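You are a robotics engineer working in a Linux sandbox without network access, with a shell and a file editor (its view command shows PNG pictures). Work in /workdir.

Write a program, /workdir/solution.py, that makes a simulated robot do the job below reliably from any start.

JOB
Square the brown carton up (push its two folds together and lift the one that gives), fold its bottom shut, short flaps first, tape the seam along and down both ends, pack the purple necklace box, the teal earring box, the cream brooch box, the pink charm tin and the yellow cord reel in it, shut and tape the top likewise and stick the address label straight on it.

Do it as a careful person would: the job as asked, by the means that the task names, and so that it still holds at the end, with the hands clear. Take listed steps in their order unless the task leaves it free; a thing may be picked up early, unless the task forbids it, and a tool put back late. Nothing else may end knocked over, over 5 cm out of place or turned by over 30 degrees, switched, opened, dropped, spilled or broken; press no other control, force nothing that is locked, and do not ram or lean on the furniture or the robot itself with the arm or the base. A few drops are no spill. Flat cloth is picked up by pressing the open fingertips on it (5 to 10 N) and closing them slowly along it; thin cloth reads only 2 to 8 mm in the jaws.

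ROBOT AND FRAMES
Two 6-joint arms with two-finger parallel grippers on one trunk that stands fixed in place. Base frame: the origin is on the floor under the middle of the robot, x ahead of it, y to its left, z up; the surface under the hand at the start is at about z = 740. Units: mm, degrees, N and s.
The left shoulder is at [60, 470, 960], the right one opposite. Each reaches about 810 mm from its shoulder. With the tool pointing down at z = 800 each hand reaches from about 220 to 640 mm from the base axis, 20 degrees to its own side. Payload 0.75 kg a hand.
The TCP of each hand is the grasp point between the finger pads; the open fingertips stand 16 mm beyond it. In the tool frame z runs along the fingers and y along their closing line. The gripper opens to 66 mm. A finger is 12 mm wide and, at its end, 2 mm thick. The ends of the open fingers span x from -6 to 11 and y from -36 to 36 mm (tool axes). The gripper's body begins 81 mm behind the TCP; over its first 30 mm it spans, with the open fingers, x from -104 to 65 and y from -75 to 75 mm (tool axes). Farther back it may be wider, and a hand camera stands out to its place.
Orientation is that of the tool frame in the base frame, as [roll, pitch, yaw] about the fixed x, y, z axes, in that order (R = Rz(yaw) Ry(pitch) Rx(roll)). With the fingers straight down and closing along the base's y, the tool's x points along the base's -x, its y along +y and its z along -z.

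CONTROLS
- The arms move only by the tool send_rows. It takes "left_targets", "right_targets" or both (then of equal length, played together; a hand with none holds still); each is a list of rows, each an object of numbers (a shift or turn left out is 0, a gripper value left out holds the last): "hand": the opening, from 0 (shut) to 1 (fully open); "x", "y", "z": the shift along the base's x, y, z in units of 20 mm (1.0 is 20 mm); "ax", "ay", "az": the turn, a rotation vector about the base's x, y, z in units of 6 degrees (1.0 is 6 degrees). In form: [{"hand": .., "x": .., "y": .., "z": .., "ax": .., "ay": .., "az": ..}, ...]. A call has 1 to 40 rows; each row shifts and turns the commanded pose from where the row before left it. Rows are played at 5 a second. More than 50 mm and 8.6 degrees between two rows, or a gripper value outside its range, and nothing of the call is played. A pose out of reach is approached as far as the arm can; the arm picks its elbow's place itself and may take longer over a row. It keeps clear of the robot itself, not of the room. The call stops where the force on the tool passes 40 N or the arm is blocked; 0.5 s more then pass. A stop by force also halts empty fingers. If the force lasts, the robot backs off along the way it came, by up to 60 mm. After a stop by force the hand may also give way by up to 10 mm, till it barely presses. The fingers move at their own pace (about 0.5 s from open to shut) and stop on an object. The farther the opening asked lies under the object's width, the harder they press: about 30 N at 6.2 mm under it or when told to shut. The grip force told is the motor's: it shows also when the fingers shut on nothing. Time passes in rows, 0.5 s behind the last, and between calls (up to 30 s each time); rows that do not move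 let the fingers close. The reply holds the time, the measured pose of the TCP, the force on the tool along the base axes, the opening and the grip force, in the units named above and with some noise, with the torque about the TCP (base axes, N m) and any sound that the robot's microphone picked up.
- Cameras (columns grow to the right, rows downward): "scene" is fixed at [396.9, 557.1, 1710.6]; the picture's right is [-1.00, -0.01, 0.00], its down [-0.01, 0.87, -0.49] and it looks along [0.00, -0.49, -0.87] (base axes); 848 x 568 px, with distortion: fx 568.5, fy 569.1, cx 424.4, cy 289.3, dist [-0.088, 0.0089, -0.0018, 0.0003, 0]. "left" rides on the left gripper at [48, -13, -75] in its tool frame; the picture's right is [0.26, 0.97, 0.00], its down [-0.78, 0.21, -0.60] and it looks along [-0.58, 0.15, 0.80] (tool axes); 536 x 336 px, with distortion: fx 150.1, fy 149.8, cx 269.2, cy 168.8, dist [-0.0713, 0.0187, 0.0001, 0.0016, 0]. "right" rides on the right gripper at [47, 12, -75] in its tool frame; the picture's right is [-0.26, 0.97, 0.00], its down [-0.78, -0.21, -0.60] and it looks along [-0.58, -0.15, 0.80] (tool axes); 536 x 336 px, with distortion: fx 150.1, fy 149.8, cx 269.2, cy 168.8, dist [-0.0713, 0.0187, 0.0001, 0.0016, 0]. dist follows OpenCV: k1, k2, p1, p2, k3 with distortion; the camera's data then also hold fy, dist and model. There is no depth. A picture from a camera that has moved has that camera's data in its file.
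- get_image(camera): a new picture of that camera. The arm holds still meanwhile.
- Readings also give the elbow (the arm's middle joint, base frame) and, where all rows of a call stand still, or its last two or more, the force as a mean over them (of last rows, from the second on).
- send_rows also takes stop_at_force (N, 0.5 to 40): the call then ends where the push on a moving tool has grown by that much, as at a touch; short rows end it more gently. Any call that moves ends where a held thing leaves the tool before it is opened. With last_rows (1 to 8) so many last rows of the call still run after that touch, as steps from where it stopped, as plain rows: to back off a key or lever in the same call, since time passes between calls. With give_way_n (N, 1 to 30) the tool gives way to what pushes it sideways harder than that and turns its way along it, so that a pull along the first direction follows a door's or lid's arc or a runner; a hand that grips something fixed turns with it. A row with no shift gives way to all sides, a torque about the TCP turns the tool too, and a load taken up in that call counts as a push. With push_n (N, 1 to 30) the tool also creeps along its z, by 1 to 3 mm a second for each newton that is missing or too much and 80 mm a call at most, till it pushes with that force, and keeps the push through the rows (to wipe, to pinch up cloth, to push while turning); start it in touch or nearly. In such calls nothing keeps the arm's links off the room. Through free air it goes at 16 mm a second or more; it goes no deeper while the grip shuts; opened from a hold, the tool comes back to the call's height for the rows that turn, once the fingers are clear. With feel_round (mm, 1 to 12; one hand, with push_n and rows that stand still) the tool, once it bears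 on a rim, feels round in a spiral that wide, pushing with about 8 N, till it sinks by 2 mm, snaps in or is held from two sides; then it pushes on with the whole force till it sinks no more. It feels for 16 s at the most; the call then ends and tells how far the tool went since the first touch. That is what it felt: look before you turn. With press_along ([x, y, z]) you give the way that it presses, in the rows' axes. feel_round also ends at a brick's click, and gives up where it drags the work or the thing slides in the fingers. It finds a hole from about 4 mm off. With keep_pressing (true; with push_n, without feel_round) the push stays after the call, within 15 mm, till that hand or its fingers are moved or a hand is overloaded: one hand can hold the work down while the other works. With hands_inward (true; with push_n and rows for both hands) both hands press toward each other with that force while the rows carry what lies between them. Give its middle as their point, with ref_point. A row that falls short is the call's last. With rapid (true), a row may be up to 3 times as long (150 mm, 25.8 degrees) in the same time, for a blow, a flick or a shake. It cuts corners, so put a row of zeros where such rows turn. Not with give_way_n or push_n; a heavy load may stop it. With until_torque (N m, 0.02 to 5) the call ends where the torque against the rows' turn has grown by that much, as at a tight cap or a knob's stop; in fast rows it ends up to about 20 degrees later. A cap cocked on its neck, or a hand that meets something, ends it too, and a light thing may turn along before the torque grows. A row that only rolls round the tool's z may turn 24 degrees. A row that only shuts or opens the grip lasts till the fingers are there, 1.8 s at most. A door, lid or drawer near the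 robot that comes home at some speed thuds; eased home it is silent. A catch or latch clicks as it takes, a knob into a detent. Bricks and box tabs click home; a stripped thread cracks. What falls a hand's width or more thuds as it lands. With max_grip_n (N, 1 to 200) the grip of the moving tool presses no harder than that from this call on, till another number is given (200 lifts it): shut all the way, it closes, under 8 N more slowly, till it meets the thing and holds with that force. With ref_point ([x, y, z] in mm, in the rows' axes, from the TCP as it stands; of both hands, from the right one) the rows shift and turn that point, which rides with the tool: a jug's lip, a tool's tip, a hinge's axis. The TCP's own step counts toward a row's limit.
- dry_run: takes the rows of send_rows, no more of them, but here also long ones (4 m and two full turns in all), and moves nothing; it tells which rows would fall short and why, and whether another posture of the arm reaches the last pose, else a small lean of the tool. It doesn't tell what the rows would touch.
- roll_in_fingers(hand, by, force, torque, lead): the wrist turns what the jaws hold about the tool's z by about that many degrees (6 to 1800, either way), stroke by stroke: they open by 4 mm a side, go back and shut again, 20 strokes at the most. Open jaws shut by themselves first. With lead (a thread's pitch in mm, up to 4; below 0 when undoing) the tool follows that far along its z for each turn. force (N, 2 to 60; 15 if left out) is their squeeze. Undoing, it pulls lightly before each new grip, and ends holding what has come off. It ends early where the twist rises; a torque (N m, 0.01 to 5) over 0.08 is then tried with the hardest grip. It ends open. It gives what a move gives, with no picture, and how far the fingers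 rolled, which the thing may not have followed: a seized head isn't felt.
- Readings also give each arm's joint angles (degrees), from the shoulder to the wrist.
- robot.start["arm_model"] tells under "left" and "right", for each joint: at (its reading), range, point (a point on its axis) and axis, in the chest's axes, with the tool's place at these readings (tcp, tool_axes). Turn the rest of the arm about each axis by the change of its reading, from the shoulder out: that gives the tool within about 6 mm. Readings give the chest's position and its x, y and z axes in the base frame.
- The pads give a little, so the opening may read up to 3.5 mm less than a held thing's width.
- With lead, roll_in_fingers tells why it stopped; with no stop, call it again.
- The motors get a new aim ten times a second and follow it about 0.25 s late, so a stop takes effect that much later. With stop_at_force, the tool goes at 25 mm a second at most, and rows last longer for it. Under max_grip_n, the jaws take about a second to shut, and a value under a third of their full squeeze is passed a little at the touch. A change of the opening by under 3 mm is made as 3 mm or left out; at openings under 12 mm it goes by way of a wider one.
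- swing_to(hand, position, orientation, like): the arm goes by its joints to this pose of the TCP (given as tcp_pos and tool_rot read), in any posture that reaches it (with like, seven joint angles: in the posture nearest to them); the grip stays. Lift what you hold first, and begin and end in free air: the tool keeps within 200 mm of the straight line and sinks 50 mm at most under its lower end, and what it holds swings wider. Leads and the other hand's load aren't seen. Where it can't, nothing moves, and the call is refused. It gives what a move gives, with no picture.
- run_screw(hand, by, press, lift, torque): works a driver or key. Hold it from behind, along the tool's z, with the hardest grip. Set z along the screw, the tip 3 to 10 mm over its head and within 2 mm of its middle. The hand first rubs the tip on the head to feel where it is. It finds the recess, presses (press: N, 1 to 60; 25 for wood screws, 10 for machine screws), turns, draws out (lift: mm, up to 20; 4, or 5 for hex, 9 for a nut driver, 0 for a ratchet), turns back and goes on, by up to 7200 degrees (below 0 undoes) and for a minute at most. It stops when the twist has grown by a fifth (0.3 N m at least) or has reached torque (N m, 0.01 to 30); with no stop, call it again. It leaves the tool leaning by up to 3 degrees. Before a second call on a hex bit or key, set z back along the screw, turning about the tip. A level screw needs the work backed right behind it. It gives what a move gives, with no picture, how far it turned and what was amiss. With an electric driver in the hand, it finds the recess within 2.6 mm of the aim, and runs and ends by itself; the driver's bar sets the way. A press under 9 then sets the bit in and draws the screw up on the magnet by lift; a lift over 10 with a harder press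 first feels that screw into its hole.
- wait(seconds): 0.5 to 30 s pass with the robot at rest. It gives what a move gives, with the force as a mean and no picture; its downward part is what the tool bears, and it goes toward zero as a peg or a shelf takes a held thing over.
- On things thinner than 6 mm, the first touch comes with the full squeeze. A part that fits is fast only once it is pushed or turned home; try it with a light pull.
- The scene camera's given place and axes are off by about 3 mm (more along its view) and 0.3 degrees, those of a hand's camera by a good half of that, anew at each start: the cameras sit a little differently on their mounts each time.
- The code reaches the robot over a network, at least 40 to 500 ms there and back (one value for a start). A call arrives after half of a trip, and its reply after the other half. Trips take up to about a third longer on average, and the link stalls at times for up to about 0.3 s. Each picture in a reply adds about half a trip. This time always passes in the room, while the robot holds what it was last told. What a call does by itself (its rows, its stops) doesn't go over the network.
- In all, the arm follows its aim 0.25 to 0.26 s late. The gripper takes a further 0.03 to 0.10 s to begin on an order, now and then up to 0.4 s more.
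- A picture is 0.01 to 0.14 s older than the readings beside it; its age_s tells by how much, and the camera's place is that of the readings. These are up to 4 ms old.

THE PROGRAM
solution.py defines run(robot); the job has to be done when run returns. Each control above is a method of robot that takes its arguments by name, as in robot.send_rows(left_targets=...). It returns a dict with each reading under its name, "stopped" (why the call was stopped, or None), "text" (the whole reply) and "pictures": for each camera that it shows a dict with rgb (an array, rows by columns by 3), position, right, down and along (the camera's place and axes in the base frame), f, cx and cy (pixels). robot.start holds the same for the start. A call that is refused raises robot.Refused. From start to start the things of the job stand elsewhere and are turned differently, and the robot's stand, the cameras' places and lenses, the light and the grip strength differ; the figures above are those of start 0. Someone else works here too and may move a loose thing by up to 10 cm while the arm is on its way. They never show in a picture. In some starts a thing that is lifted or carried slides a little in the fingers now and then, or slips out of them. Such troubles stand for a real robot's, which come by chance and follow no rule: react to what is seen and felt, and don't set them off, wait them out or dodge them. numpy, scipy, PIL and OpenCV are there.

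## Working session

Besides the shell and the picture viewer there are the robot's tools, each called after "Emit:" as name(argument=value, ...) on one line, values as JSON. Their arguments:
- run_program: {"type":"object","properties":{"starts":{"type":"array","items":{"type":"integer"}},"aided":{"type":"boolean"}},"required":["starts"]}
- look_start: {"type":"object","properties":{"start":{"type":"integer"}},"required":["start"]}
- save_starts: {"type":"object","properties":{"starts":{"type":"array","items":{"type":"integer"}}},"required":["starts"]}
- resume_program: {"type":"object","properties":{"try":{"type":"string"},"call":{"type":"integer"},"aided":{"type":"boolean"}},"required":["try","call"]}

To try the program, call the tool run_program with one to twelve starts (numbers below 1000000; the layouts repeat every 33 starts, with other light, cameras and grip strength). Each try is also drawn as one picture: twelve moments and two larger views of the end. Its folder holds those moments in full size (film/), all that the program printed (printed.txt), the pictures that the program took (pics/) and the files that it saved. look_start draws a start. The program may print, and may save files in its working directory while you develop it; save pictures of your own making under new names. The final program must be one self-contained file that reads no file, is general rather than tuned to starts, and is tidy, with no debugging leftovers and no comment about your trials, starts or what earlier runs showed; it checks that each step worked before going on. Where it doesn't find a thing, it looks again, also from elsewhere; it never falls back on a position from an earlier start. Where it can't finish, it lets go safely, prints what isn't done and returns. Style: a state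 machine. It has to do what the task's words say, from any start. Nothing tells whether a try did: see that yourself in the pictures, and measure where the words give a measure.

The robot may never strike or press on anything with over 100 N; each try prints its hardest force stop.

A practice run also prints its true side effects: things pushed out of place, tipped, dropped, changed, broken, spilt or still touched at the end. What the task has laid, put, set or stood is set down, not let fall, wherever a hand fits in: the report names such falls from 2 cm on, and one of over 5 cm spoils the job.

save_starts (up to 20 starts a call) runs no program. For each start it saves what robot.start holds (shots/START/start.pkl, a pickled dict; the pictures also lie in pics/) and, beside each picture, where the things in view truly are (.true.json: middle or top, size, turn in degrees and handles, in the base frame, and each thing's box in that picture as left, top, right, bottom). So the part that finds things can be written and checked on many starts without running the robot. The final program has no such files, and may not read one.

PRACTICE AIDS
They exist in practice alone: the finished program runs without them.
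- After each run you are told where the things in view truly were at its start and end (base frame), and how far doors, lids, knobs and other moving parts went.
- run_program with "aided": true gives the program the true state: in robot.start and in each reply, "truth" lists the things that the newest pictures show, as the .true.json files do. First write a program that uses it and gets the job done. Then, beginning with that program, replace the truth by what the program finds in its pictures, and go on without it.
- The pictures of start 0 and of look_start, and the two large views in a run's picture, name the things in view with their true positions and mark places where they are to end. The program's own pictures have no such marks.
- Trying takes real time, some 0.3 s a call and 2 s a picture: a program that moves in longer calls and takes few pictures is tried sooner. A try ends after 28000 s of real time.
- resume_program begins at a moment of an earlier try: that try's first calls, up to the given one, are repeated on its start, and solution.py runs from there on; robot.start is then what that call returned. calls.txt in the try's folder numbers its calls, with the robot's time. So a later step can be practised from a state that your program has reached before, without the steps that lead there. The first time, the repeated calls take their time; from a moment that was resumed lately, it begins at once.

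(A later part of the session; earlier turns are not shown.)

```bash
cd /workdir; ls; ls src exp old | head -120
```

```text
build.py
exp
layouts
mont.py
old
pics
runs
shots
solution.py
src
start0
states
v
exp:
087_start0.pkl
087_start0_free.pkl
087_start13.pkl
087_start13_free.pkl
087_start4.pkl
087_start4_free.pkl
__pycache__
a1.py
a2.py
a3.py
a4.py
a5.py
a6.py
a7.py
a8.py
a9.py
b1.py
c1.py
c2.py
dabs.py
e.py
e1.py
e2.py
e3.py
e4.py
e5.py
e6.py
ed.py
ends.py
f1.py
g1.py
g2.py
g3.py
g4.py
g5.py
g6.py
g7.py
g8.py
h1.py
h2.py
h3.py
h4.py
h5.py
h6.py
h7.py
h8.py
hid.pkl
holds.pkl
i1.py
i2.py
i3.py
i4.py
i5.py
i6.py
i7.py
i8.py
i9.py
j1.py
j2.py
j3.py
j4.py
j5.py
j6.py
j7.py
j8.py
j9.py
k1.py
k2.py
k3.py
k4.py
k5.py
k6.py
l1.py
l2.py
l3.py
lay.py
lg.sh
m1.py
m2.py
m3.py
m4.py
m5.py
m6.py
mockall.sh
n1.py
n2.py
n3.py
n4.py
n5.py
n6.py
o1
o2
p1.py
p2.py
peek.txt
press.py
sq.py
t1.py
t2.py
t3.py
t4.py
t5.py
tails.py
tops.py
tp.py
trace_tape.txt
u1.py
u2.py
u3.pkl
u3.py
u4.py
u5.py
u6.py
u7.py
vt.py
w1.py
w2.py
w3.py
w4.py
```

```bash
cd /workdir; wc -l src/*.py; cat src/stub.txt; cat exp/vt.py; cat exp/sq.py
```

```text
   249 src/arms.py
   176 src/bodies.py
    34 src/camtools.py
   182 src/dev.py
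   104 src/dev0.py
   102 src/edges.py
   313 src/eyes.py
   174 src/geom.py
  1098 src/job.py
    63 src/mock.py
   196 src/room.py
   167 src/sight.py
    62 src/vision0.py
   180 src/ways.py
  3100 total
import sys; sys.path[:0]=['/workdir/src','/workdir/exp']
from dev import *
def run(robot):
    out=sys.stdout; sys.stdout=open('log.txt','w',buffering=1)
    j=begin(robot); drive(j)
    sys.stdout=out; print(j.state, j.taped, len(j.packed), j.labelled)
import sys,glob; sys.path[:0]=['/workdir/src','/workdir/exp']
from dev import *
from sight import *
from edges import *
import __main__
def load(f,cal=True):
    d=pickle.load(open(f,'rb')); cam={'s':'scene','l':'left','r':'right'}[os.path.basename(f)[4]]
    if 'rgb' not in d['pic']: d['pic']['rgb']=cv2.imread(f[:-4]+'.png')[...,::-1]
    e=d.get('error',np.zeros(6)); c=os.path.dirname(f)+'/cal.pkl'
    for h in SIDE: d['arm'][h].stand=getattr(d['arm'][h],'stand',np.eye(4))
    if cal and os.path.exists(c):
        r=os.path.dirname(f)+'/ref.pkl'
        o,E,*G=pickle.load(open(r if os.path.exists(r) else c,'rb')); e=E[cam]
        for h in SIDE: d['arm'][h].offsets=o[h]; d['arm'][h].stand=inv(G[0]) if G else np.eye(4)
    v=View(cam,d['pic'],d['arm'],e); v.name=os.path.basename(f)[:-4]; v.d=d; v.truth={t['name']:t for t in d['truth'] or []}
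    return v
def views(run,pat='0*',cal=True): return [load(f,cal) for f in sorted(glob.glob(f'/workdir/runs/{run}/{pat}.pkl'))]
def sheet(ims,cols=4,scale=1,name='m'):
    ims=[cv2.resize(np.clip(i,0,255).astype(np.uint8),None,fx=scale,fy=scale,interpolation=cv2.INTER_CUBIC if scale>=1 else cv2.INTER_AREA) for i in ims]
    h=max(i.shape[0] for i in ims); w=max(i.shape[1] for i in ims); W=np.zeros((-(-len(ims)//cols)*h,cols*w,3),np.uint8)
    for k,i in enumerate(ims): W[k//cols*h:k//cols*h+i.shape[0],k%cols*w:k%cols*w+i.shape[1]]=i if i.ndim==3 else i[...,None]
    cv2.imwrite(f'/workdir/v/{name}.png',W[...,::-1])
def masked(v):
    im=v.rgb.copy(); im[v.free==0]=im[v.free==0]*0.8+[0,50,0]; return im
def overlay(v,boxes,others=(),scale=3,step=4,crop=True,color=(0,255,0),im=None,pad=15):
    im=cv2.resize(v.rgb,None,fx=scale,fy=scale,interpolation=cv2.INTER_CUBIC) if im is None else im
    P=np.vstack([apply(b.T,unit_edges(tuple(np.round(2*b.half/step).astype(int)),b.drum)[:8*int(np.round(2*b.half/step).sum()) if not b.drum else 6*int(np.round(2*b.half[0]/step)),0]*b.half) for b in boxes]); hid=np.any([b.hides(v.T[:3,3],P) for b in list(boxes)+list(others)],0)
    uv=v.project(P[~hid]) if (~hid).any() else np.zeros((0,2))
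    uv=uv[v.sees(uv[None])[0]] if len(uv) else uv
    for p in (uv+0.5)*scale-0.5: cv2.circle(im,(int(round(p[0])),int(round(p[1]))),0 if scale<3 else 1,color,-1)
    if crop and len(uv):
        a=np.maximum((uv.min(0)-pad)*scale,0).astype(int); b=((uv.max(0)+pad)*scale).astype(int); im=im[a[1]:b[1],a[0]:b[0]]
    return im
def fitto(im,w,h):
    s=min(w/im.shape[1],h/im.shape[0]); return cv2.resize(im,None,fx=s,fy=s,interpolation=cv2.INTER_AREA)
def state(run,call):
    t=float([l.split()[1] for l in open(f'/workdir/runs/{run}/calls.txt') if l.split()[0]==str(call)][0])
    lo=os.path.getmtime(f'/workdir/runs/{run}/solution.py')-6000
    fs=[f for f in glob.glob('/workdir/states/*.pkl') if abs(float(os.path.basename(f).split('_')[0])-t)<0.5]
    js=[j for j in (pickle.load(open(f,'rb')) for f in sorted(fs,key=os.path.getmtime)) if j.hands.n==call]
    return js[-1]
def why(room,ways,but=(),opening=None):
    out={}
    runs={s:[room.arm[s].solve(T) for T in w] for s,w in ways.items()}
    for s,run in runs.items():
        if any(q is None for q in run): out['reach '+s]=[i for i,q in enumerate(run) if q is None]; continue
        Q=np.array(run); e=[room.ease(s,q) for q in Q]; out['ease '+s[0]]=(round(min(e)),int(np.argmin(e)))
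        base=room.clearance(s,Q,[],opening); out['self '+s[0]]=(round(base.min()),int(base.argmin()))
        for b in room.boxes(but):
            c=room.clearance(s,Q,[b],opening); c[c>=base]=99; k=b.name+' '+s[0]
            if c.min()<out.get(k,(20,))[0]: out[k]=(round(c.min()),int(c.argmin()))
    if len(runs)==2 and not any(k.startswith('reach') for k in out):
        c=[room.clearance('left',a,body(room.arm['right'],b),opening)[0]/2 for a,b in zip(runs['left'],runs['right'])]; out['arms']=(round(min(c)),int(np.argmin(c)))
    return {k:v for k,v in out.items() if k.startswith('reach') or v[0]<16}
class Off(Eyes):
    """Eyes on saved pictures"""
    def __init__(s,vs):
        import types
        d=vs[-1].d; s.arm=d['arm']; s.room=Room(s.arm); s.things=s.room.things=d['things']; s.tables={}; s.vs=vs; s.notes=[]; s.G=d.get('G',np.eye(4))
        s.truth={}; [s.truth.update(v.truth) for v in vs]
        for v in vs: s.toned(v)
    def look(s,*c): return s.vs
    def note(s,*a): s.notes.append(a)
def groups(run,pat):
    fs=sorted(glob.glob(f'/workdir/runs/{run}/{pat}.pkl')); out=[]
    for f in fs:
        n=int(os.path.basename(f)[:4])
        if out and n==out[-1][-1][0]+1: out[-1].append((n,f))
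        else: out.append([(n,f)])
    return [[f for _,f in g] for g in out]
def graft(robot,run,call):
    """the job of a dev run, put on the robot as it stands in another try of that start"""
    j=state(run,call); j.hands.robot=robot; j.hands.reply=robot.start
    for h,a in j.arm.items():
        a.read(robot.start); a.command=forward(h,a.q-SAG*gravity(h,a.q))[0]; a.aimed=a.q.copy(); a.drift=np.zeros(6); a.push=np.zeros(3)
        a.command=a.plan([(a.aimed,a.push)])[0][0]
    e=j.eyes; e.truth={}; [e.take(c) for c in ('scene','left','right')]
    c=carton_true(e.truth,j.carton.copy(inv(e.G)@j.carton.T)); j.things['carton']=j.carton.copy(e.G@c.T,c.corner)
    return j
def normal(j):
    """the wall's push on the roller, from the torque on the waist"""
    a=j.arm['right']; r=j.hands.reply; s=shoulder('right'); M=np.cross(a.raw[:3,3]-s,r['right_force'])[2]+1000*r['right_torque'][2]
    return M/np.cross(apply(a.at@a.hold,ROLLER)-s,-seam_frame(j.carton)[:3,0])[2]
def brief(j,tag=''):
    e=j.eyes; a=j.arm['right']; e.truth={}; e.take('scene')
    if 'red tape gun' not in e.truth: e.take('right')
    c=carton_true(e.truth,j.carton.copy(inv(e.G)@j.carton.T)); L=inv(seam_frame(c))@gun_true(e.truth['red tape gun'],a.at@a.hold); M=inv(seam_frame(j.carton))
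    print(tag,'at',fm(apply(M@a.at@a.hold,ROLLER)),'true',fm(apply(L,ROLLER)),'sl %.0f yaw %.1f tilt %.1f'%(np.degrees(np.arctan2(L[0,0],L[2,0]))%360,np.degrees(L[0,2]),np.degrees(L[2,2])),'j',a.jaws,'rips',j.hands.heard['rip'])
"""squaring study: sq.study(job) prints tips vs folds after each move and saves crops of the hand pictures to v/m.png"""
from vt import *
class Enough(BaseException): pass
def study(j, first=0, last=99, show=True, side='right', until=('check', 'recover')):
    hands, play, n0, crops = j.hands, Bot.play, [0], []
    def traced(s, *a, **k):
        r = play(s, *a, **k); n0[0] += 1
        if n0[0] >= first:
            e = j.eyes; e.truth = {}
            for cam in ('scene', side):
                reply = s.robot.get_image(camera=cam); s.n += 1
                for t in reply['truth']: e.truth[t['name']] = t
            im = np.ascontiguousarray(reply['pictures'][side]['rgb'][85:195, 170:370]).astype(np.float32)
            cv2.putText(im, str(n0[0]), (2, 10), 0, 0.35, (255, 255, 255)); crops.append(im)
            study.c = carton_true(e.truth, getattr(study, 'c', j.carton)); c = study.c.copy(e.G @ study.c.T)
            rel = {h: apply(s.arm[h].at, EDGE) - folds(c)[h] for h in SIDE}; way = np.cross(Z, level(c.T[:3, 2]))
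            if show: print(n0[0], f'th={c.corner:.0f} roll={np.degrees(np.arcsin(c.T[2,0])):.0f} tip={np.degrees(np.arcsin(c.T[2,2])):.0f}',
                  *(f'{h[0]}: out {rel[h] @ way * SIDE[h]:.0f} up {rel[h][2]:.0f} z {apply(s.arm[h].at, EDGE)[2] - 740:.0f} F {s.arm[h].force @ way * SIDE[h]:.0f}' for h in SIDE))
        if n0[0] >= last: raise Enough
        return r
    Bot.play = traced
    try: drive(j, until)
    except Enough: pass
    Bot.play = play
    sheet(crops, 4, 1.9)
def peek(robot):
    j = begin(robot); s = j.hands; e = j.eyes; e.truth = {}; crops = []
    for cam in ('scene', 'left', 'right'):
        reply = robot.get_image(camera=cam)
        for t in reply['truth']: e.truth[t['name']] = t
        if cam != 'scene': crops.append(np.ascontiguousarray(reply['pictures'][cam]['rgb'][75:205, 160:380]).astype(np.float32))
    guess = lying(vec(420, -80, 745), Y, 40, 15)
    c = carton_true(e.truth, guess); c = c.copy(e.G @ c.T); way = np.cross(Z, level(c.T[:3, 2]))
    print(f'th={c.corner:.0f} roll={np.degrees(np.arcsin(c.T[2,0])):.0f} tip={np.degrees(np.arcsin(c.T[2,2])):.0f}')
    for h in SIDE:
        print(h, *(f'| out {r @ way * SIDE[h]:.1f} up {r[2]:.1f} along {r @ c.T[:3, 2]:.0f}' for y in (-34, 34) for r in [apply(s.arm[h].at, EDGE + Y * y) - folds(c)[h]]))
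    sheet(crops, 2, 2)
```

```bash
cd /workdir; sed -n 1,420p src/job.py
```

```text
from eyes import *

# ---------------------------------------------------------------- the job

PARK = {side: watching(side, (370, 0, 830), 380) for side in SIDE}
GAZES = (((330, 260, 1000), 50, -60, -120), ((255, 235, 1000), 30, 0, 60), ((370, 380, 1040), 38, 0, 0), ((420, 400, 950), 0, 0, 180),
         ((500, 280, 920), 45, -60, -120), ((300, 90, 1040), 32, 0, 0), ((510, 110, 910), 30, -90, 60), ((250, -30, 910), 50, 0, 0),
         ((250, 110, 910), 30, 90, 60), ((300, 60, 1000), 10, 0, 150))
WIDE_GAZES = 9, 2, 5             # those that show most of a hand's own side of the table
WORK, SEAM = vec(356, -64), -31.0
FOLDING, PACKING = vec(350, -15), vec(360, 20)
SHUT = 84.0                      # short flaps that stand at less would jam the long ones
FLOOR = TABLE + 8
SLOTS = dict(zip(GOODS, ((28, 0, 0), (-29, 32, 0), (-29, -32, 0), (0, 28, 32), (0, -28, 30))))       # along, across, up
SLACK = 20.0                     # how much wider than the folds the fingertips come down
TIP_TRIES = 2.0, 1.0, 3.0        # how far above the table the right fingertips meet their fold
GIVEN, HARDER = 25, (20, 26, 32, 38, 44)         # the corner by which the folds must have given, and the squeezes that make them
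OPENING = ((15, 14, 23, 0), (25, 9, 23, 0), (35, 5, 26, 1), (45, 2, 30, 2), (60, 0, 37, 4), (80, 0, 44, 7),
           (100, 0, 47, 9))                                                                             # corner, squeeze, lean, lift
LANDING = ((112, None, 48, 48), (124, None, 48, 48), (136, None, 48, 48), (124, 36, 48, 48), (114, 28, 45, 46),
           (106, 20, 41, 44), (100, 12, 37, 42), (96, 6, 35, 42), (92, 2.5, 35, 42))                   # corner, roll, leans
GUN_GRIP = by_handle(-38, 40)
RIM = LENGTH / 2 + CARD + ROLLER_RADIUS          # from the carton's middle to the roller's on an end wall
FAR_SLANT, NEAR_SLANT = 205.0, 126.0
TAIL = 6, 26, 44                 # how far down the near wall the tape is pressed on
HOLDING = -Z * 20                # the push that keeps the flaps shut and the carton in its place
UNKNOWN = [block((180, 800), (-750, 600), (600, 835)), block((-500, 1000), (-900, -620), (600, 1800)),
           block((0, 400), (-330, 250), (-100, 0), pose((665, 0, TABLE), rot(Y, -50)))]     # where things may stand before they are seen
MOST_TRIES = 6
PIN, DABS = ((33, 55), (33, 22), (33, 0)), (47, 28, 9, -9, -28, -47)      # along the label, and above it
WITHDRAWAL = (-20, 0, 3), (-45, 0, 10), (-55, 0, 40)                     # how the hand that has laid the label leaves it
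TAPE_TRIES = ((0, 0), (0, 4), (14, 2), (-14, 2))         # how far off the seam, and how much harder
WALL_TRIES = ((0, 9), (0, 10), (4, 11), (-2, 12))        # how much farther down, and how hard


class Job:
    """The state machine. Each state does one step and names the next; check looks at the carton and finds what it needs."""

    def __init__(self, hands, eyes):
        self.hands, self.eyes, self.room, self.arm = hands, eyes, hands.room, hands.arm
        self.things = self.room.things
        self.state, self.stage = "survey", None
        self.tries, self.chosen = collections.Counter(), collections.Counter()
        self.guesses = []                # how else the carton may lie, if the last step went wrong
        self.unseen = 0                  # how often in a row it was looked for in vain
        self.folded = set()              # the flaps that the hands have begun to bend in
        self.stuck = set()               # the ends whose flaps some tape holds down
        self.taped, self.flawed, self.packed = [], [], []
        self.homes = {}                  # where things were taken from
        self.astray = np.eye(4)          # from where the gun lies to its own place
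        self.aside = 0.0                 # how far off the seam the gun is led
        self.snaps = 0                   # how often tape had parted before this strip was begun
        self.laid = False                # whether a strip waits to be inspected
        self.packing = PACKING
        self.stowing = self.pinched = self.label_place = None
        self.labelled = False

    def step(self):
        self.stage = self.state, len(self.taped), len(self.packed)
        self.tries[self.stage] += 1
        most = MOST_TRIES * (6 if self.state in ("check", "recover", "make_room") else 1)
        try:
            self.state = "give_up" if self.tries[self.stage] > most else getattr(self, self.state)()
        except (Trouble, ArithmeticError, LookupError, TypeError, ValueError) as trouble:
            if not isinstance(trouble, Trouble): self.note("Error", __import__("traceback").format_exc()[-600:])
            print(f"{self.state}: {trouble}")
            self.state = {"give_up": "finish", "finish": None, "survey": "survey"}.get(self.state, "recover")

    def tried(self, state):
        """How often a state has been entered since the job last got further."""
        return self.tries[state, len(self.taped), len(self.packed)]

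    def check(self):
        """Looks at the carton and names the step that it needs next."""
        views = self.watch()
        carton = self.carton
        if not views:
            self.unseen += 1
            return "recover" if self.unseen < 3 else "give_up"
        self.guesses, self.unseen = [], 0
        if not carton.stands():
            return "stand_upright" if self.taped else "stand_up" if carton.corner > 55 else "make_room"
        end = upper(carton)
        if self.packed and carton.flaps[TOP, "left"] < 20: self.note("in", [round(self.eyes.coloured(views, n, self.things[n].T), 2) for n in self.packed[-1:]])
        if self.laid:
            return "inspect_tape"
        if end in self.taped:
            if end == BOTTOM:
                return "flip"
            if sum(gap(self.astray, np.eye(4))) > 42 and self.tried("shift_gun") < 2:
                return "shift_gun"
            if self.label_place is not None:
                self.label_place = self.eyes.label_on(views, self.label_place)
            return "fetch_label" if self.label_place is None else "finish" if self.labelled else "smooth_label"
        short, long = (sorted(carton.flaps[end, wall] for wall in pair) for pair in (SHORT, LONG))
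        off, askew = gap(carton.T, self.station())
        if long[1] >= 25:
            cramped = off > 30 or self.room_to_tape() < 3 - 3 * self.tried("line_up")
            return "fold_long" if long[0] < 25 else "line_up" if cramped and self.tried("line_up") < 4 else "fetch_gun"
        if (off > 25 or askew > 8) and self.tried("drag") < 3 and (end == BOTTOM or short[0] < 25):
            return "drag"
        if end == TOP and len(self.packed) < len(GOODS):
            return "spread" if long[1] > -45 and self.tried("spread") < 2 else "take_goods"
        return "fold_short" if short[0] < (SHUT if self.tried("fold_short") < 4 else 45) else "fold_long"

    def station(self):
        """The pose at which the standing carton is best worked on, as its flaps stand."""
        carton, end = self.carton, upper(self.carton)
        short, long = ([carton.flaps[end, wall] for wall in pair] for pair in (SHORT, LONG))
        if max(long) >= 25 or end == BOTTOM and min(short) >= SHUT:
            place, seam = WORK, SEAM
        else:
            place, seam = (self.packing, SEAM) if end == TOP else (FOLDING, 90)
        return pose((*place, carton.T[2, 3]), rot(Z, wrap(seam - heading(carton.T[:3, 0]), 180)) @ carton.T[:3, :3])

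    def recover(self):
        """Stops pressing, lets go of the carton, draws both hands back and goes on with what they still hold."""
        hands = self.hands
        for side, arm in self.arm.items():
            if arm.load and arm.jaws < 12:
                arm.load.T = shifted(arm.load.T, (arm.at @ arm.hold - arm.load.T)[:3, 3] * [1, 1, 0])
                arm.load, arm.weight = None, 0.0
            if not arm.load and arm.squeeze > 5 and not (side == "right" and self.pinched is not None):
                hands.grip(**{side: min(arm.jaws + 25, OPEN)}, max_grip_n=200)
        hands.move(push={side: 0 * Z for side in SIDE}, least=3)
        for side, arm in self.arm.items():
            for _ in range(2):
                ways = [shifted(arm.goal, way * 35) for way in (unit(Z - arm.goal[:3, 2] + 1e-6), Z, -arm.goal[:3, 2], Y * SIDE[side])]
                way, room = best(ways, lambda T: self.rate({side: [T]}), 5)
                if room > -100:
                    hands.move(**{side: way}, step=8)
        self.see()
        if self.arm["left"].load:
            return "stow_goods" if self.stowing and self.tries[self.stage] % 3 and gap(self.carton.T, self.station())[0] < 30 else "shift_goods"
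        return "return_gun" if self.arm["right"].load else "check" if self.pinched is None else "lay_label"

    def give_up(self):
        """Puts back what the hands hold."""
        if self.arm["right"].load:
            self.return_gun()
        if self.arm["left"].load:
            self.set_down(self.homes[self.arm["left"].load.name])
        return "finish"

    def finish(self):
        """Says what is not done, and leaves the hands open and clear."""
        whole = set(self.taped) - set(self.flawed)
        undone = ["taping the bottom"] * (BOTTOM not in whole) + [f"packing the {name}" for name in GOODS if name not in self.packed]
        undone += ["taping the top"] * (TOP not in whole) + ["sticking the label on"] * (not self.labelled)
        print("Not done: " + ", ".join(undone) + "." if undone else "The carton is packed, taped and labelled.")
        self.hands.travel(**PARK, jaws={side: OPEN for side in SIDE if not self.arm[side].load})
        return None

    @property
    def carton(self):
        return self.things["carton"]

    def expect(self, T=None, corner=None, **flaps):
        """Notes what has become of the carton."""
        self.guesses += [self.carton] * (T is not None)
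        self.things["carton"] = carton = self.carton.copy(T, corner)
        carton.flaps.update({(upper(carton), wall): angle for wall, angle in flaps.items()})

    def goals(self, *sides):
        return {side: self.arm[side].goal for side in sides or SIDE}

    def rate(self, ways, but=(), opening=None):
        return self.room.rate(ways, but, opening)

    def choose(self, choices, rate, enough):
        """The first choice that leaves enough room, or else most; one that this step has tried before counts for less."""
        k = best(range(len(choices)), lambda k: min(rate(choices[k]), enough) - 5 * self.chosen[self.stage, k], enough)[0]
        self.note("chose", k, rate(choices[k]))
        self.chosen[self.stage, k] += 1
        return choices[k]

    def see(self):
        """Looks at the carton from where the hands are. Gives the pictures if they show it."""
        views = self.eyes.look("scene", *SIDE)
        carton = self.eyes.carton(views, [self.carton] + self.guesses, None if upper(self.carton) in self.stuck else self.folded)
        if carton:
            self.things["carton"] = carton
        return carton and views

    def watch(self):
        """Both hands stand back and look at the carton, from elsewhere if they don't see it."""
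        middle = self.carton.T[:3, 3] * [1, 1, 0] + Z * min(self.carton.T[2, 3] + 30, 860)
        for target in (middle, vec(400, -20, 840), vec(460, -20, 800)):
            poses = {side: watching(side, target) for side in SIDE}
            if self.rate(together([poses])) > 0:
                self.hands.travel(**poses, jaws={side: 0 for side in SIDE})
                if views := self.see():
                    return views
        print("The carton is not where it was.")
        return not self.taped and self.eyes.find("carton", self.eyes.look("scene", *SIDE)) and self.see()

    def approach(self, poses, opening):
        self.hands.travel(**poses, jaws={side: opening for side in poses})
        self.still_standing()

    def still_standing(self):
        """Makes sure, just before the hands close in, that the carton is where it was seen."""
        carton = self.eyes.carton(self.eyes.look("scene", *SIDE), [self.carton]) or self.carton
        off, askew = gap(carton.T, self.carton.T)
        if off < 12 and askew < 5:
            return carton
        if self.tries[self.stage] > 3:
            return self.carton
        self.expect(carton.T)
        raise Trouble("the carton has been moved")

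    def sight(self, side, name, hover):
        """Looks at a thing from close by, again if it is not where it was, and with both hands from afar if it is gone."""
        thing = self.things[name]
        for k in WIDE_GAZES:
            before = thing.T
            if self.rate({side: [T := hover(thing)]}) > -10:
                self.hands.travel(**{side: T}, jaws={side: OPEN})
                if self.eyes.thing(name, "scene", side):
                    if np.linalg.norm(before[:3, 3] - thing.T[:3, 3]) < 20:
                        return thing
                    continue
            poses = [{side: shifted(gaze(side, *GAZES[k]), vec(0, SIDE[side], 1) * by), other(side): PARK[other(side)]} for by in (0, 30, 60)]
            self.hands.travel(**best(poses, lambda both: self.rate(together([both]), (), 0), 15)[0], jaws={side: 0})
            self.eyes.thing(name, "scene", *SIDE)
        raise Trouble(f"the {name} is not to be found")

    def still_there(self, side, thing):
        """Makes sure, just before a hand closes in, that a thing lies where it was seen."""
        before = thing.T
        seen = self.eyes.thing(thing.name, "scene", side) or self.tries[self.stage] > 2
        if not seen or np.linalg.norm(before[:3, 3] - thing.T[:3, 3]) > 7:
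            raise Trouble(f"the {thing.name} has been moved")
        thing.T = before

    def still_holding(self, side):
        if self.arm[side].jaws < 12:
            raise Trouble(f"the {self.arm[side].load.name} has slipped out")

    def seize(self, width, *sides, **options):
        """Shuts the jaws, and makes sure that they hold something of a width."""
        self.hands.grip(**{side: 0 for side in sides}, **options)
        if not all(max(width - 6, 1) < self.arm[side].jaws < width + 4 for side in sides):
            raise Trouble("the jaws have missed, and read " + " and ".join(f"{self.arm[side].jaws:.0f} mm" for side in sides))

    def overlook(self, side, thing):
        """A pose from which a hand sees a thing from close by."""
        p = thing.T[:3, 3]
        ways = [(rot(Z, turn) @ level(shoulder(side) - p), lean) for lean in (10, 25, 40) for turn in (0, 90 * SIDE[side], -90 * SIDE[side])]
        poses = [place(Z * 150, p, aim(leaning(way, lean), x=-way * sign)) for way, lean in ways for sign in (1, -1)]
        return best(poses, lambda T: self.rate({side: [T]}, (), OPEN), 15)[0]

    def survey(self):
        """Both hands look at the table from many poses, to learn where they truly are and where the things lie."""
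        views, again = [], self.tries[self.stage] - 1
        self.things.clear()
        self.things["unknown"] = Thing("unknown", np.eye(4), UNKNOWN)
        for k in range(len(GAZES)):
            poses = {side: shifted(gaze(side, *GAZES[k - late]), Z * 12 * again) for side, late in zip(SIDE, (0, len(GAZES) // 2))}
            self.hands.travel(**poses, jaws={side: 0 for side in SIDE})
            views += self.eyes.look(*SIDE, *["scene"] * (k in (2, 7)))
        del self.things["unknown"]
        if missing := self.eyes.survey(views):
            raise Trouble("not found: " + ", ".join(missing))
        return "check"

    # ------------------------------------------------------------ squaring up

    def room_at_folds(self, carton):
        """How much room the hands have to get under the folds of the lying carton."""
        poses = hooks(carton, (23, 23), SLACK, {side: p[2] - 2 for side, p in folds(carton).items()})
        inset = self.room.inset("table", np.array(list(folds(carton).values()))).min()
        return min(inset - 45, self.rate(together([lifted(poses, 60), poses]), ("table", "carton"), OPEN))

    def make_room(self):
        """Slides the flat carton to where both folds can be got at, unless they can be where it lies."""
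        carton, room = self.carton, self.room_at_folds(self.carton)
        if room >= 3 or carton.corner > 12 or self.tries[self.stage] > 3 + 2 * self.tried("square"):
            return "square"
        middle, yaw = carton.T[:3, 3], heading(carton.T[:3, 0])
        places = [shifted(turn_about(middle, Z, turn - yaw) @ carton.T, vec(x, y, middle[2]) - middle)
                  for x in range(380, 520, 20) for y in range(-110, 50, 10) for turn in range(60, 121, 10)]
        places.sort(key=lambda T: np.dot(gap(carton.T, T), (1, 3)))

        def rate(T):
            moved = carton.copy(T)
            space = self.room.space(moved.boxes(), ("carton",))
            return space - 100 if space < 8 else self.room_at_folds(moved)

        goal, most = best(places, rate, 9)
        self.note("room", room, most, goal[:2, 3], heading(goal[:3, 0]))
        if most < room + 3:
            return "square"
        self.slide(goal, middle * [1, 1, 0] + Z * (TABLE + 10), level(carton.T[:3, 0]) * 110, 40)
        return "check"

    def slide(self, goal, middle, apart, above):
        """Both hands press on the carton, to either side of its middle, and slide it over the table."""
        hands = self.hands
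        moves = [blend(self.carton.T, goal, s) @ inv(self.carton.T) for s in np.linspace(0, 1, 6)]

        def ways(choice):
            out = {}
            for side, (lean, roll) in zip(SIDE, choice):
                way = apart * SIDE[side]
                T = fingertips(middle + way, aim(leaning(way, lean), x=-way) @ rot(Z, roll))
                out[side] = [shifted(T, Z * above)] + [M @ T for M in moves]
            return out

        stances = [(lean, roll) for lean in (7, 15, 23) for roll in (0, 90, -90)] + [(33, 0), (43, 0), (53, 0)]
        left, right = ([stance for stance in stances if self.rate({side: ways((stance, stance))[side]}, ("carton", "table"), 20) > 6] or stances[-3:]
                       for side in SIDE)
        poses = ways(best([(a, b) for a in left for b in right], lambda choice: self.rate(ways(choice), ("carton", "table"), 20), 8)[0])
        self.note("slide", self.rate(poses, ("carton", "table"), 20))
        self.approach(ends(poses, 0), 20)
        self.expect(goal)
        hands.move(**ends(poses, 1), step=8, rest=0)
        hands.move(push={side: -Z * 14 for side in SIDE}, least=3)
        hands.move(**{side: way[2:] for side, way in poses.items()}, step=8, turn=3)
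        last = ends(poses, -1)
        hands.move(**{side: shifted(T, np.clip((T - self.arm[side].at)[:3, 3], -12, 12) * [1, 1, 0]) for side, T in last.items()}, step=4)
        hands.move(**lifted(last, 12), push={side: 0 * Z for side in SIDE}, step=4, rest=0)
        hands.move(**lifted(last, above), step=12)

    def square(self):
        """Pushes the two folds together, lifts them as they give, bends the tube past square and lays it down."""
        hands, flat = self.hands, self.carton
        along, thuds = level(flat.T[:3, 0]), hands.heard["thud"]
        inward = {side: -along * SIDE[side] for side in SIDE}

        def edges():
            return {side: apply(self.arm[side].at, EDGE) for side in SIDE}

        def squeeze(force):
            return {side: inward[side] * force for side in SIDE}

        def hooked(tube):
            if span(edges()) < span(folds(tube)) - 18 or hands.heard["thud"] > thuds:
                raise Trouble("a hand has slipped off its fold")

        def give(tube, shut):
            """Squeezes harder till the folds give. Higher above the table, they would do so with a jerk and jump out of the hands."""
            for force in HARDER:
                self.note("give", force, shut - span(edges()), [round(np.linalg.norm(arm.force)) for arm in self.arm.values()])
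                if span(edges()) < shut - 4 or max(np.linalg.norm(arm.force) for arm in self.arm.values()) > 33:
                    break
                hands.move(push=squeeze(force), least=3, rest=2)
            hooked(tube)
            if span(edges()) > shut - 4:
                hands.move(**lifted(self.goals(), table["left"] + 5 - edges()["left"][2]), push=squeeze(5), step=5)
                raise Trouble("the folds do not give")

        ajar = flat.corner > 8
        rise = {"left": 0.0, "right": WIDTH * sind(flat.corner) * ajar}
        start = hooks(flat, (23, 23), SLACK, {side: TABLE + rise[side] for side in SIDE})
        self.approach(lifted(start, 50), OPEN)
        hands.free(**lifted(start, 18), step=12)
        hands.touch(-Z, 20, **lifted({"left": start["left"]} if ajar else start, 8))
        table = {side: edges()["left" if ajar else side][2] for side in SIDE}
        if max(table.values()) > TABLE + 9:
            raise Trouble("a hand has come down on something")
        height = table["right"] + max(TIP_TRIES[(self.tries[self.stage] - 1) % len(TIP_TRIES)], rise["right"] - 3)
        hands.move(right=hooks(flat, (23, 23), SLACK, {side: height for side in SIDE})["right"], step=4)
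        for _ in range(4):
            off = 0.6 * (height - edges()["right"][2])
            hands.move(right=shifted(self.arm["right"].goal, inward["right"] * SLACK / 5 + Z * off), step=3, rest=2)
            self.note(edges(), [round(np.linalg.norm(arm.force)) for arm in self.arm.values()])
        hands.move(push=squeeze(5 if ajar else 12), least=4)
        self.note(edges(), [round(np.linalg.norm(arm.force)) for arm in self.arm.values()])
        toward = -level(flat.T[:3, 2])
        for force in () if ajar else (16, 20, 24):
            hands.move(left=shifted(self.arm["left"].goal, toward * 3), right=shifted(self.arm["right"].goal, toward * 3 + Z * 5),
                       push=squeeze(force), least=4)
        self.note("pinched", table, edges(), [round(np.linalg.norm(arm.force)) for arm in self.arm.values()])
        hooked(flat)
        self.guesses += [lying(apply(flat.T, (-LENGTH / 2 + WIDTH * cosd(flat.corner) / 2, 0, 0)), along, corner, 0) for corner in (2, 20, 40)]
        floor = np.mean(list(table.values())) - 1.5
        middle, shut = sum(edges().values()) / 2, span(edges())

        def raised(corner, lift=0.0):
            tube = lying(Z * (floor + lift), along, corner, even_roll(corner))
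            return tube.copy(shifted(tube.T, (middle - tube.T[:3, 3]) * [1, 1, 0]))

        for corner, force, lean, lift in [step for step in OPENING if step[0] > flat.corner]:
            hands.move(**hooks(raised(corner, lift), (lean, lean), -5), push=squeeze(force), step=6, turn=3, rest=0)
            hooked(raised(corner))
            if corner == GIVEN and not ajar:
                give(raised(corner + 10), shut)

        def landing(crease):
            tubes = [lying(vec(*crease, floor + 6 * (corner > 110)), Y, corner, roll or even_roll(corner)) for corner, roll, *_ in LANDING]
            return tubes, [hooks(tube, step[2:], -5) for tube, step in zip(tubes, LANDING)]

        def rate(crease):
            tubes, poses = landing(crease)
            away = {side: shifted(T, Y * SIDE[side] * 20) for side, T in poses[-1].items()}
            return min(self.room.space(tubes[-1].boxes(), ("carton",)) - 10, self.rate(together(poses[2::3] + [away]), ("table", "carton"), OPEN))

        crease, _ = best([(x, y) for y in range(-140, -250, -15) for x in (470, 490, 450)], rate, 10)
        tubes, poses = landing(crease)
        here, there = raised(100, 9), lying(vec(*crease, floor + 9), Y, 100, even_roll(100))
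        carry = [hooks(here.copy(blend(here.T, there.T, s)), (47, 47), -5) for s in np.linspace(0, 1, 6)]
        self.guesses += [lying(vec(*crease, TABLE + CARD), Y, corner, 0) for corner in (20, 45, 65, 120)]
        self.things["carton"] = lying(vec(*crease, TABLE + CARD), Y, 85, 0)
        hands.move(**together(carry), step=6, turn=3, rest=0)
        hooked(there)
        hands.move(**together(poses[:3]), step=6, turn=3, rest=15)
        hooked(tubes[2])
        hands.move(**together(poses[3:]), step=6, turn=3)
        hands.move(left=shifted(self.arm["left"].goal, Y * 20), step=4)
        hands.move(left=shifted(self.arm["left"].goal, Z * 80), right=shifted(self.arm["right"].goal, -Y * 45), step=6)
        return "check"

    def upend(self, end, among, goals, staggers):
        """Takes the lying carton by two flaps at the end that faces the robot, and stands it with that end up."""
        hands, carton = self.hands, self.carton
        walls = {side: carton.facing(Y * SIDE[side], among) for side in SIDE}
        up = max((sign * axis for axis in np.eye(3)[:2] for sign in (1, -1)), key=lambda axis: carton.T[2, :3] @ axis)

        def grips(carton, pitch, stagger, depth=18):
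```

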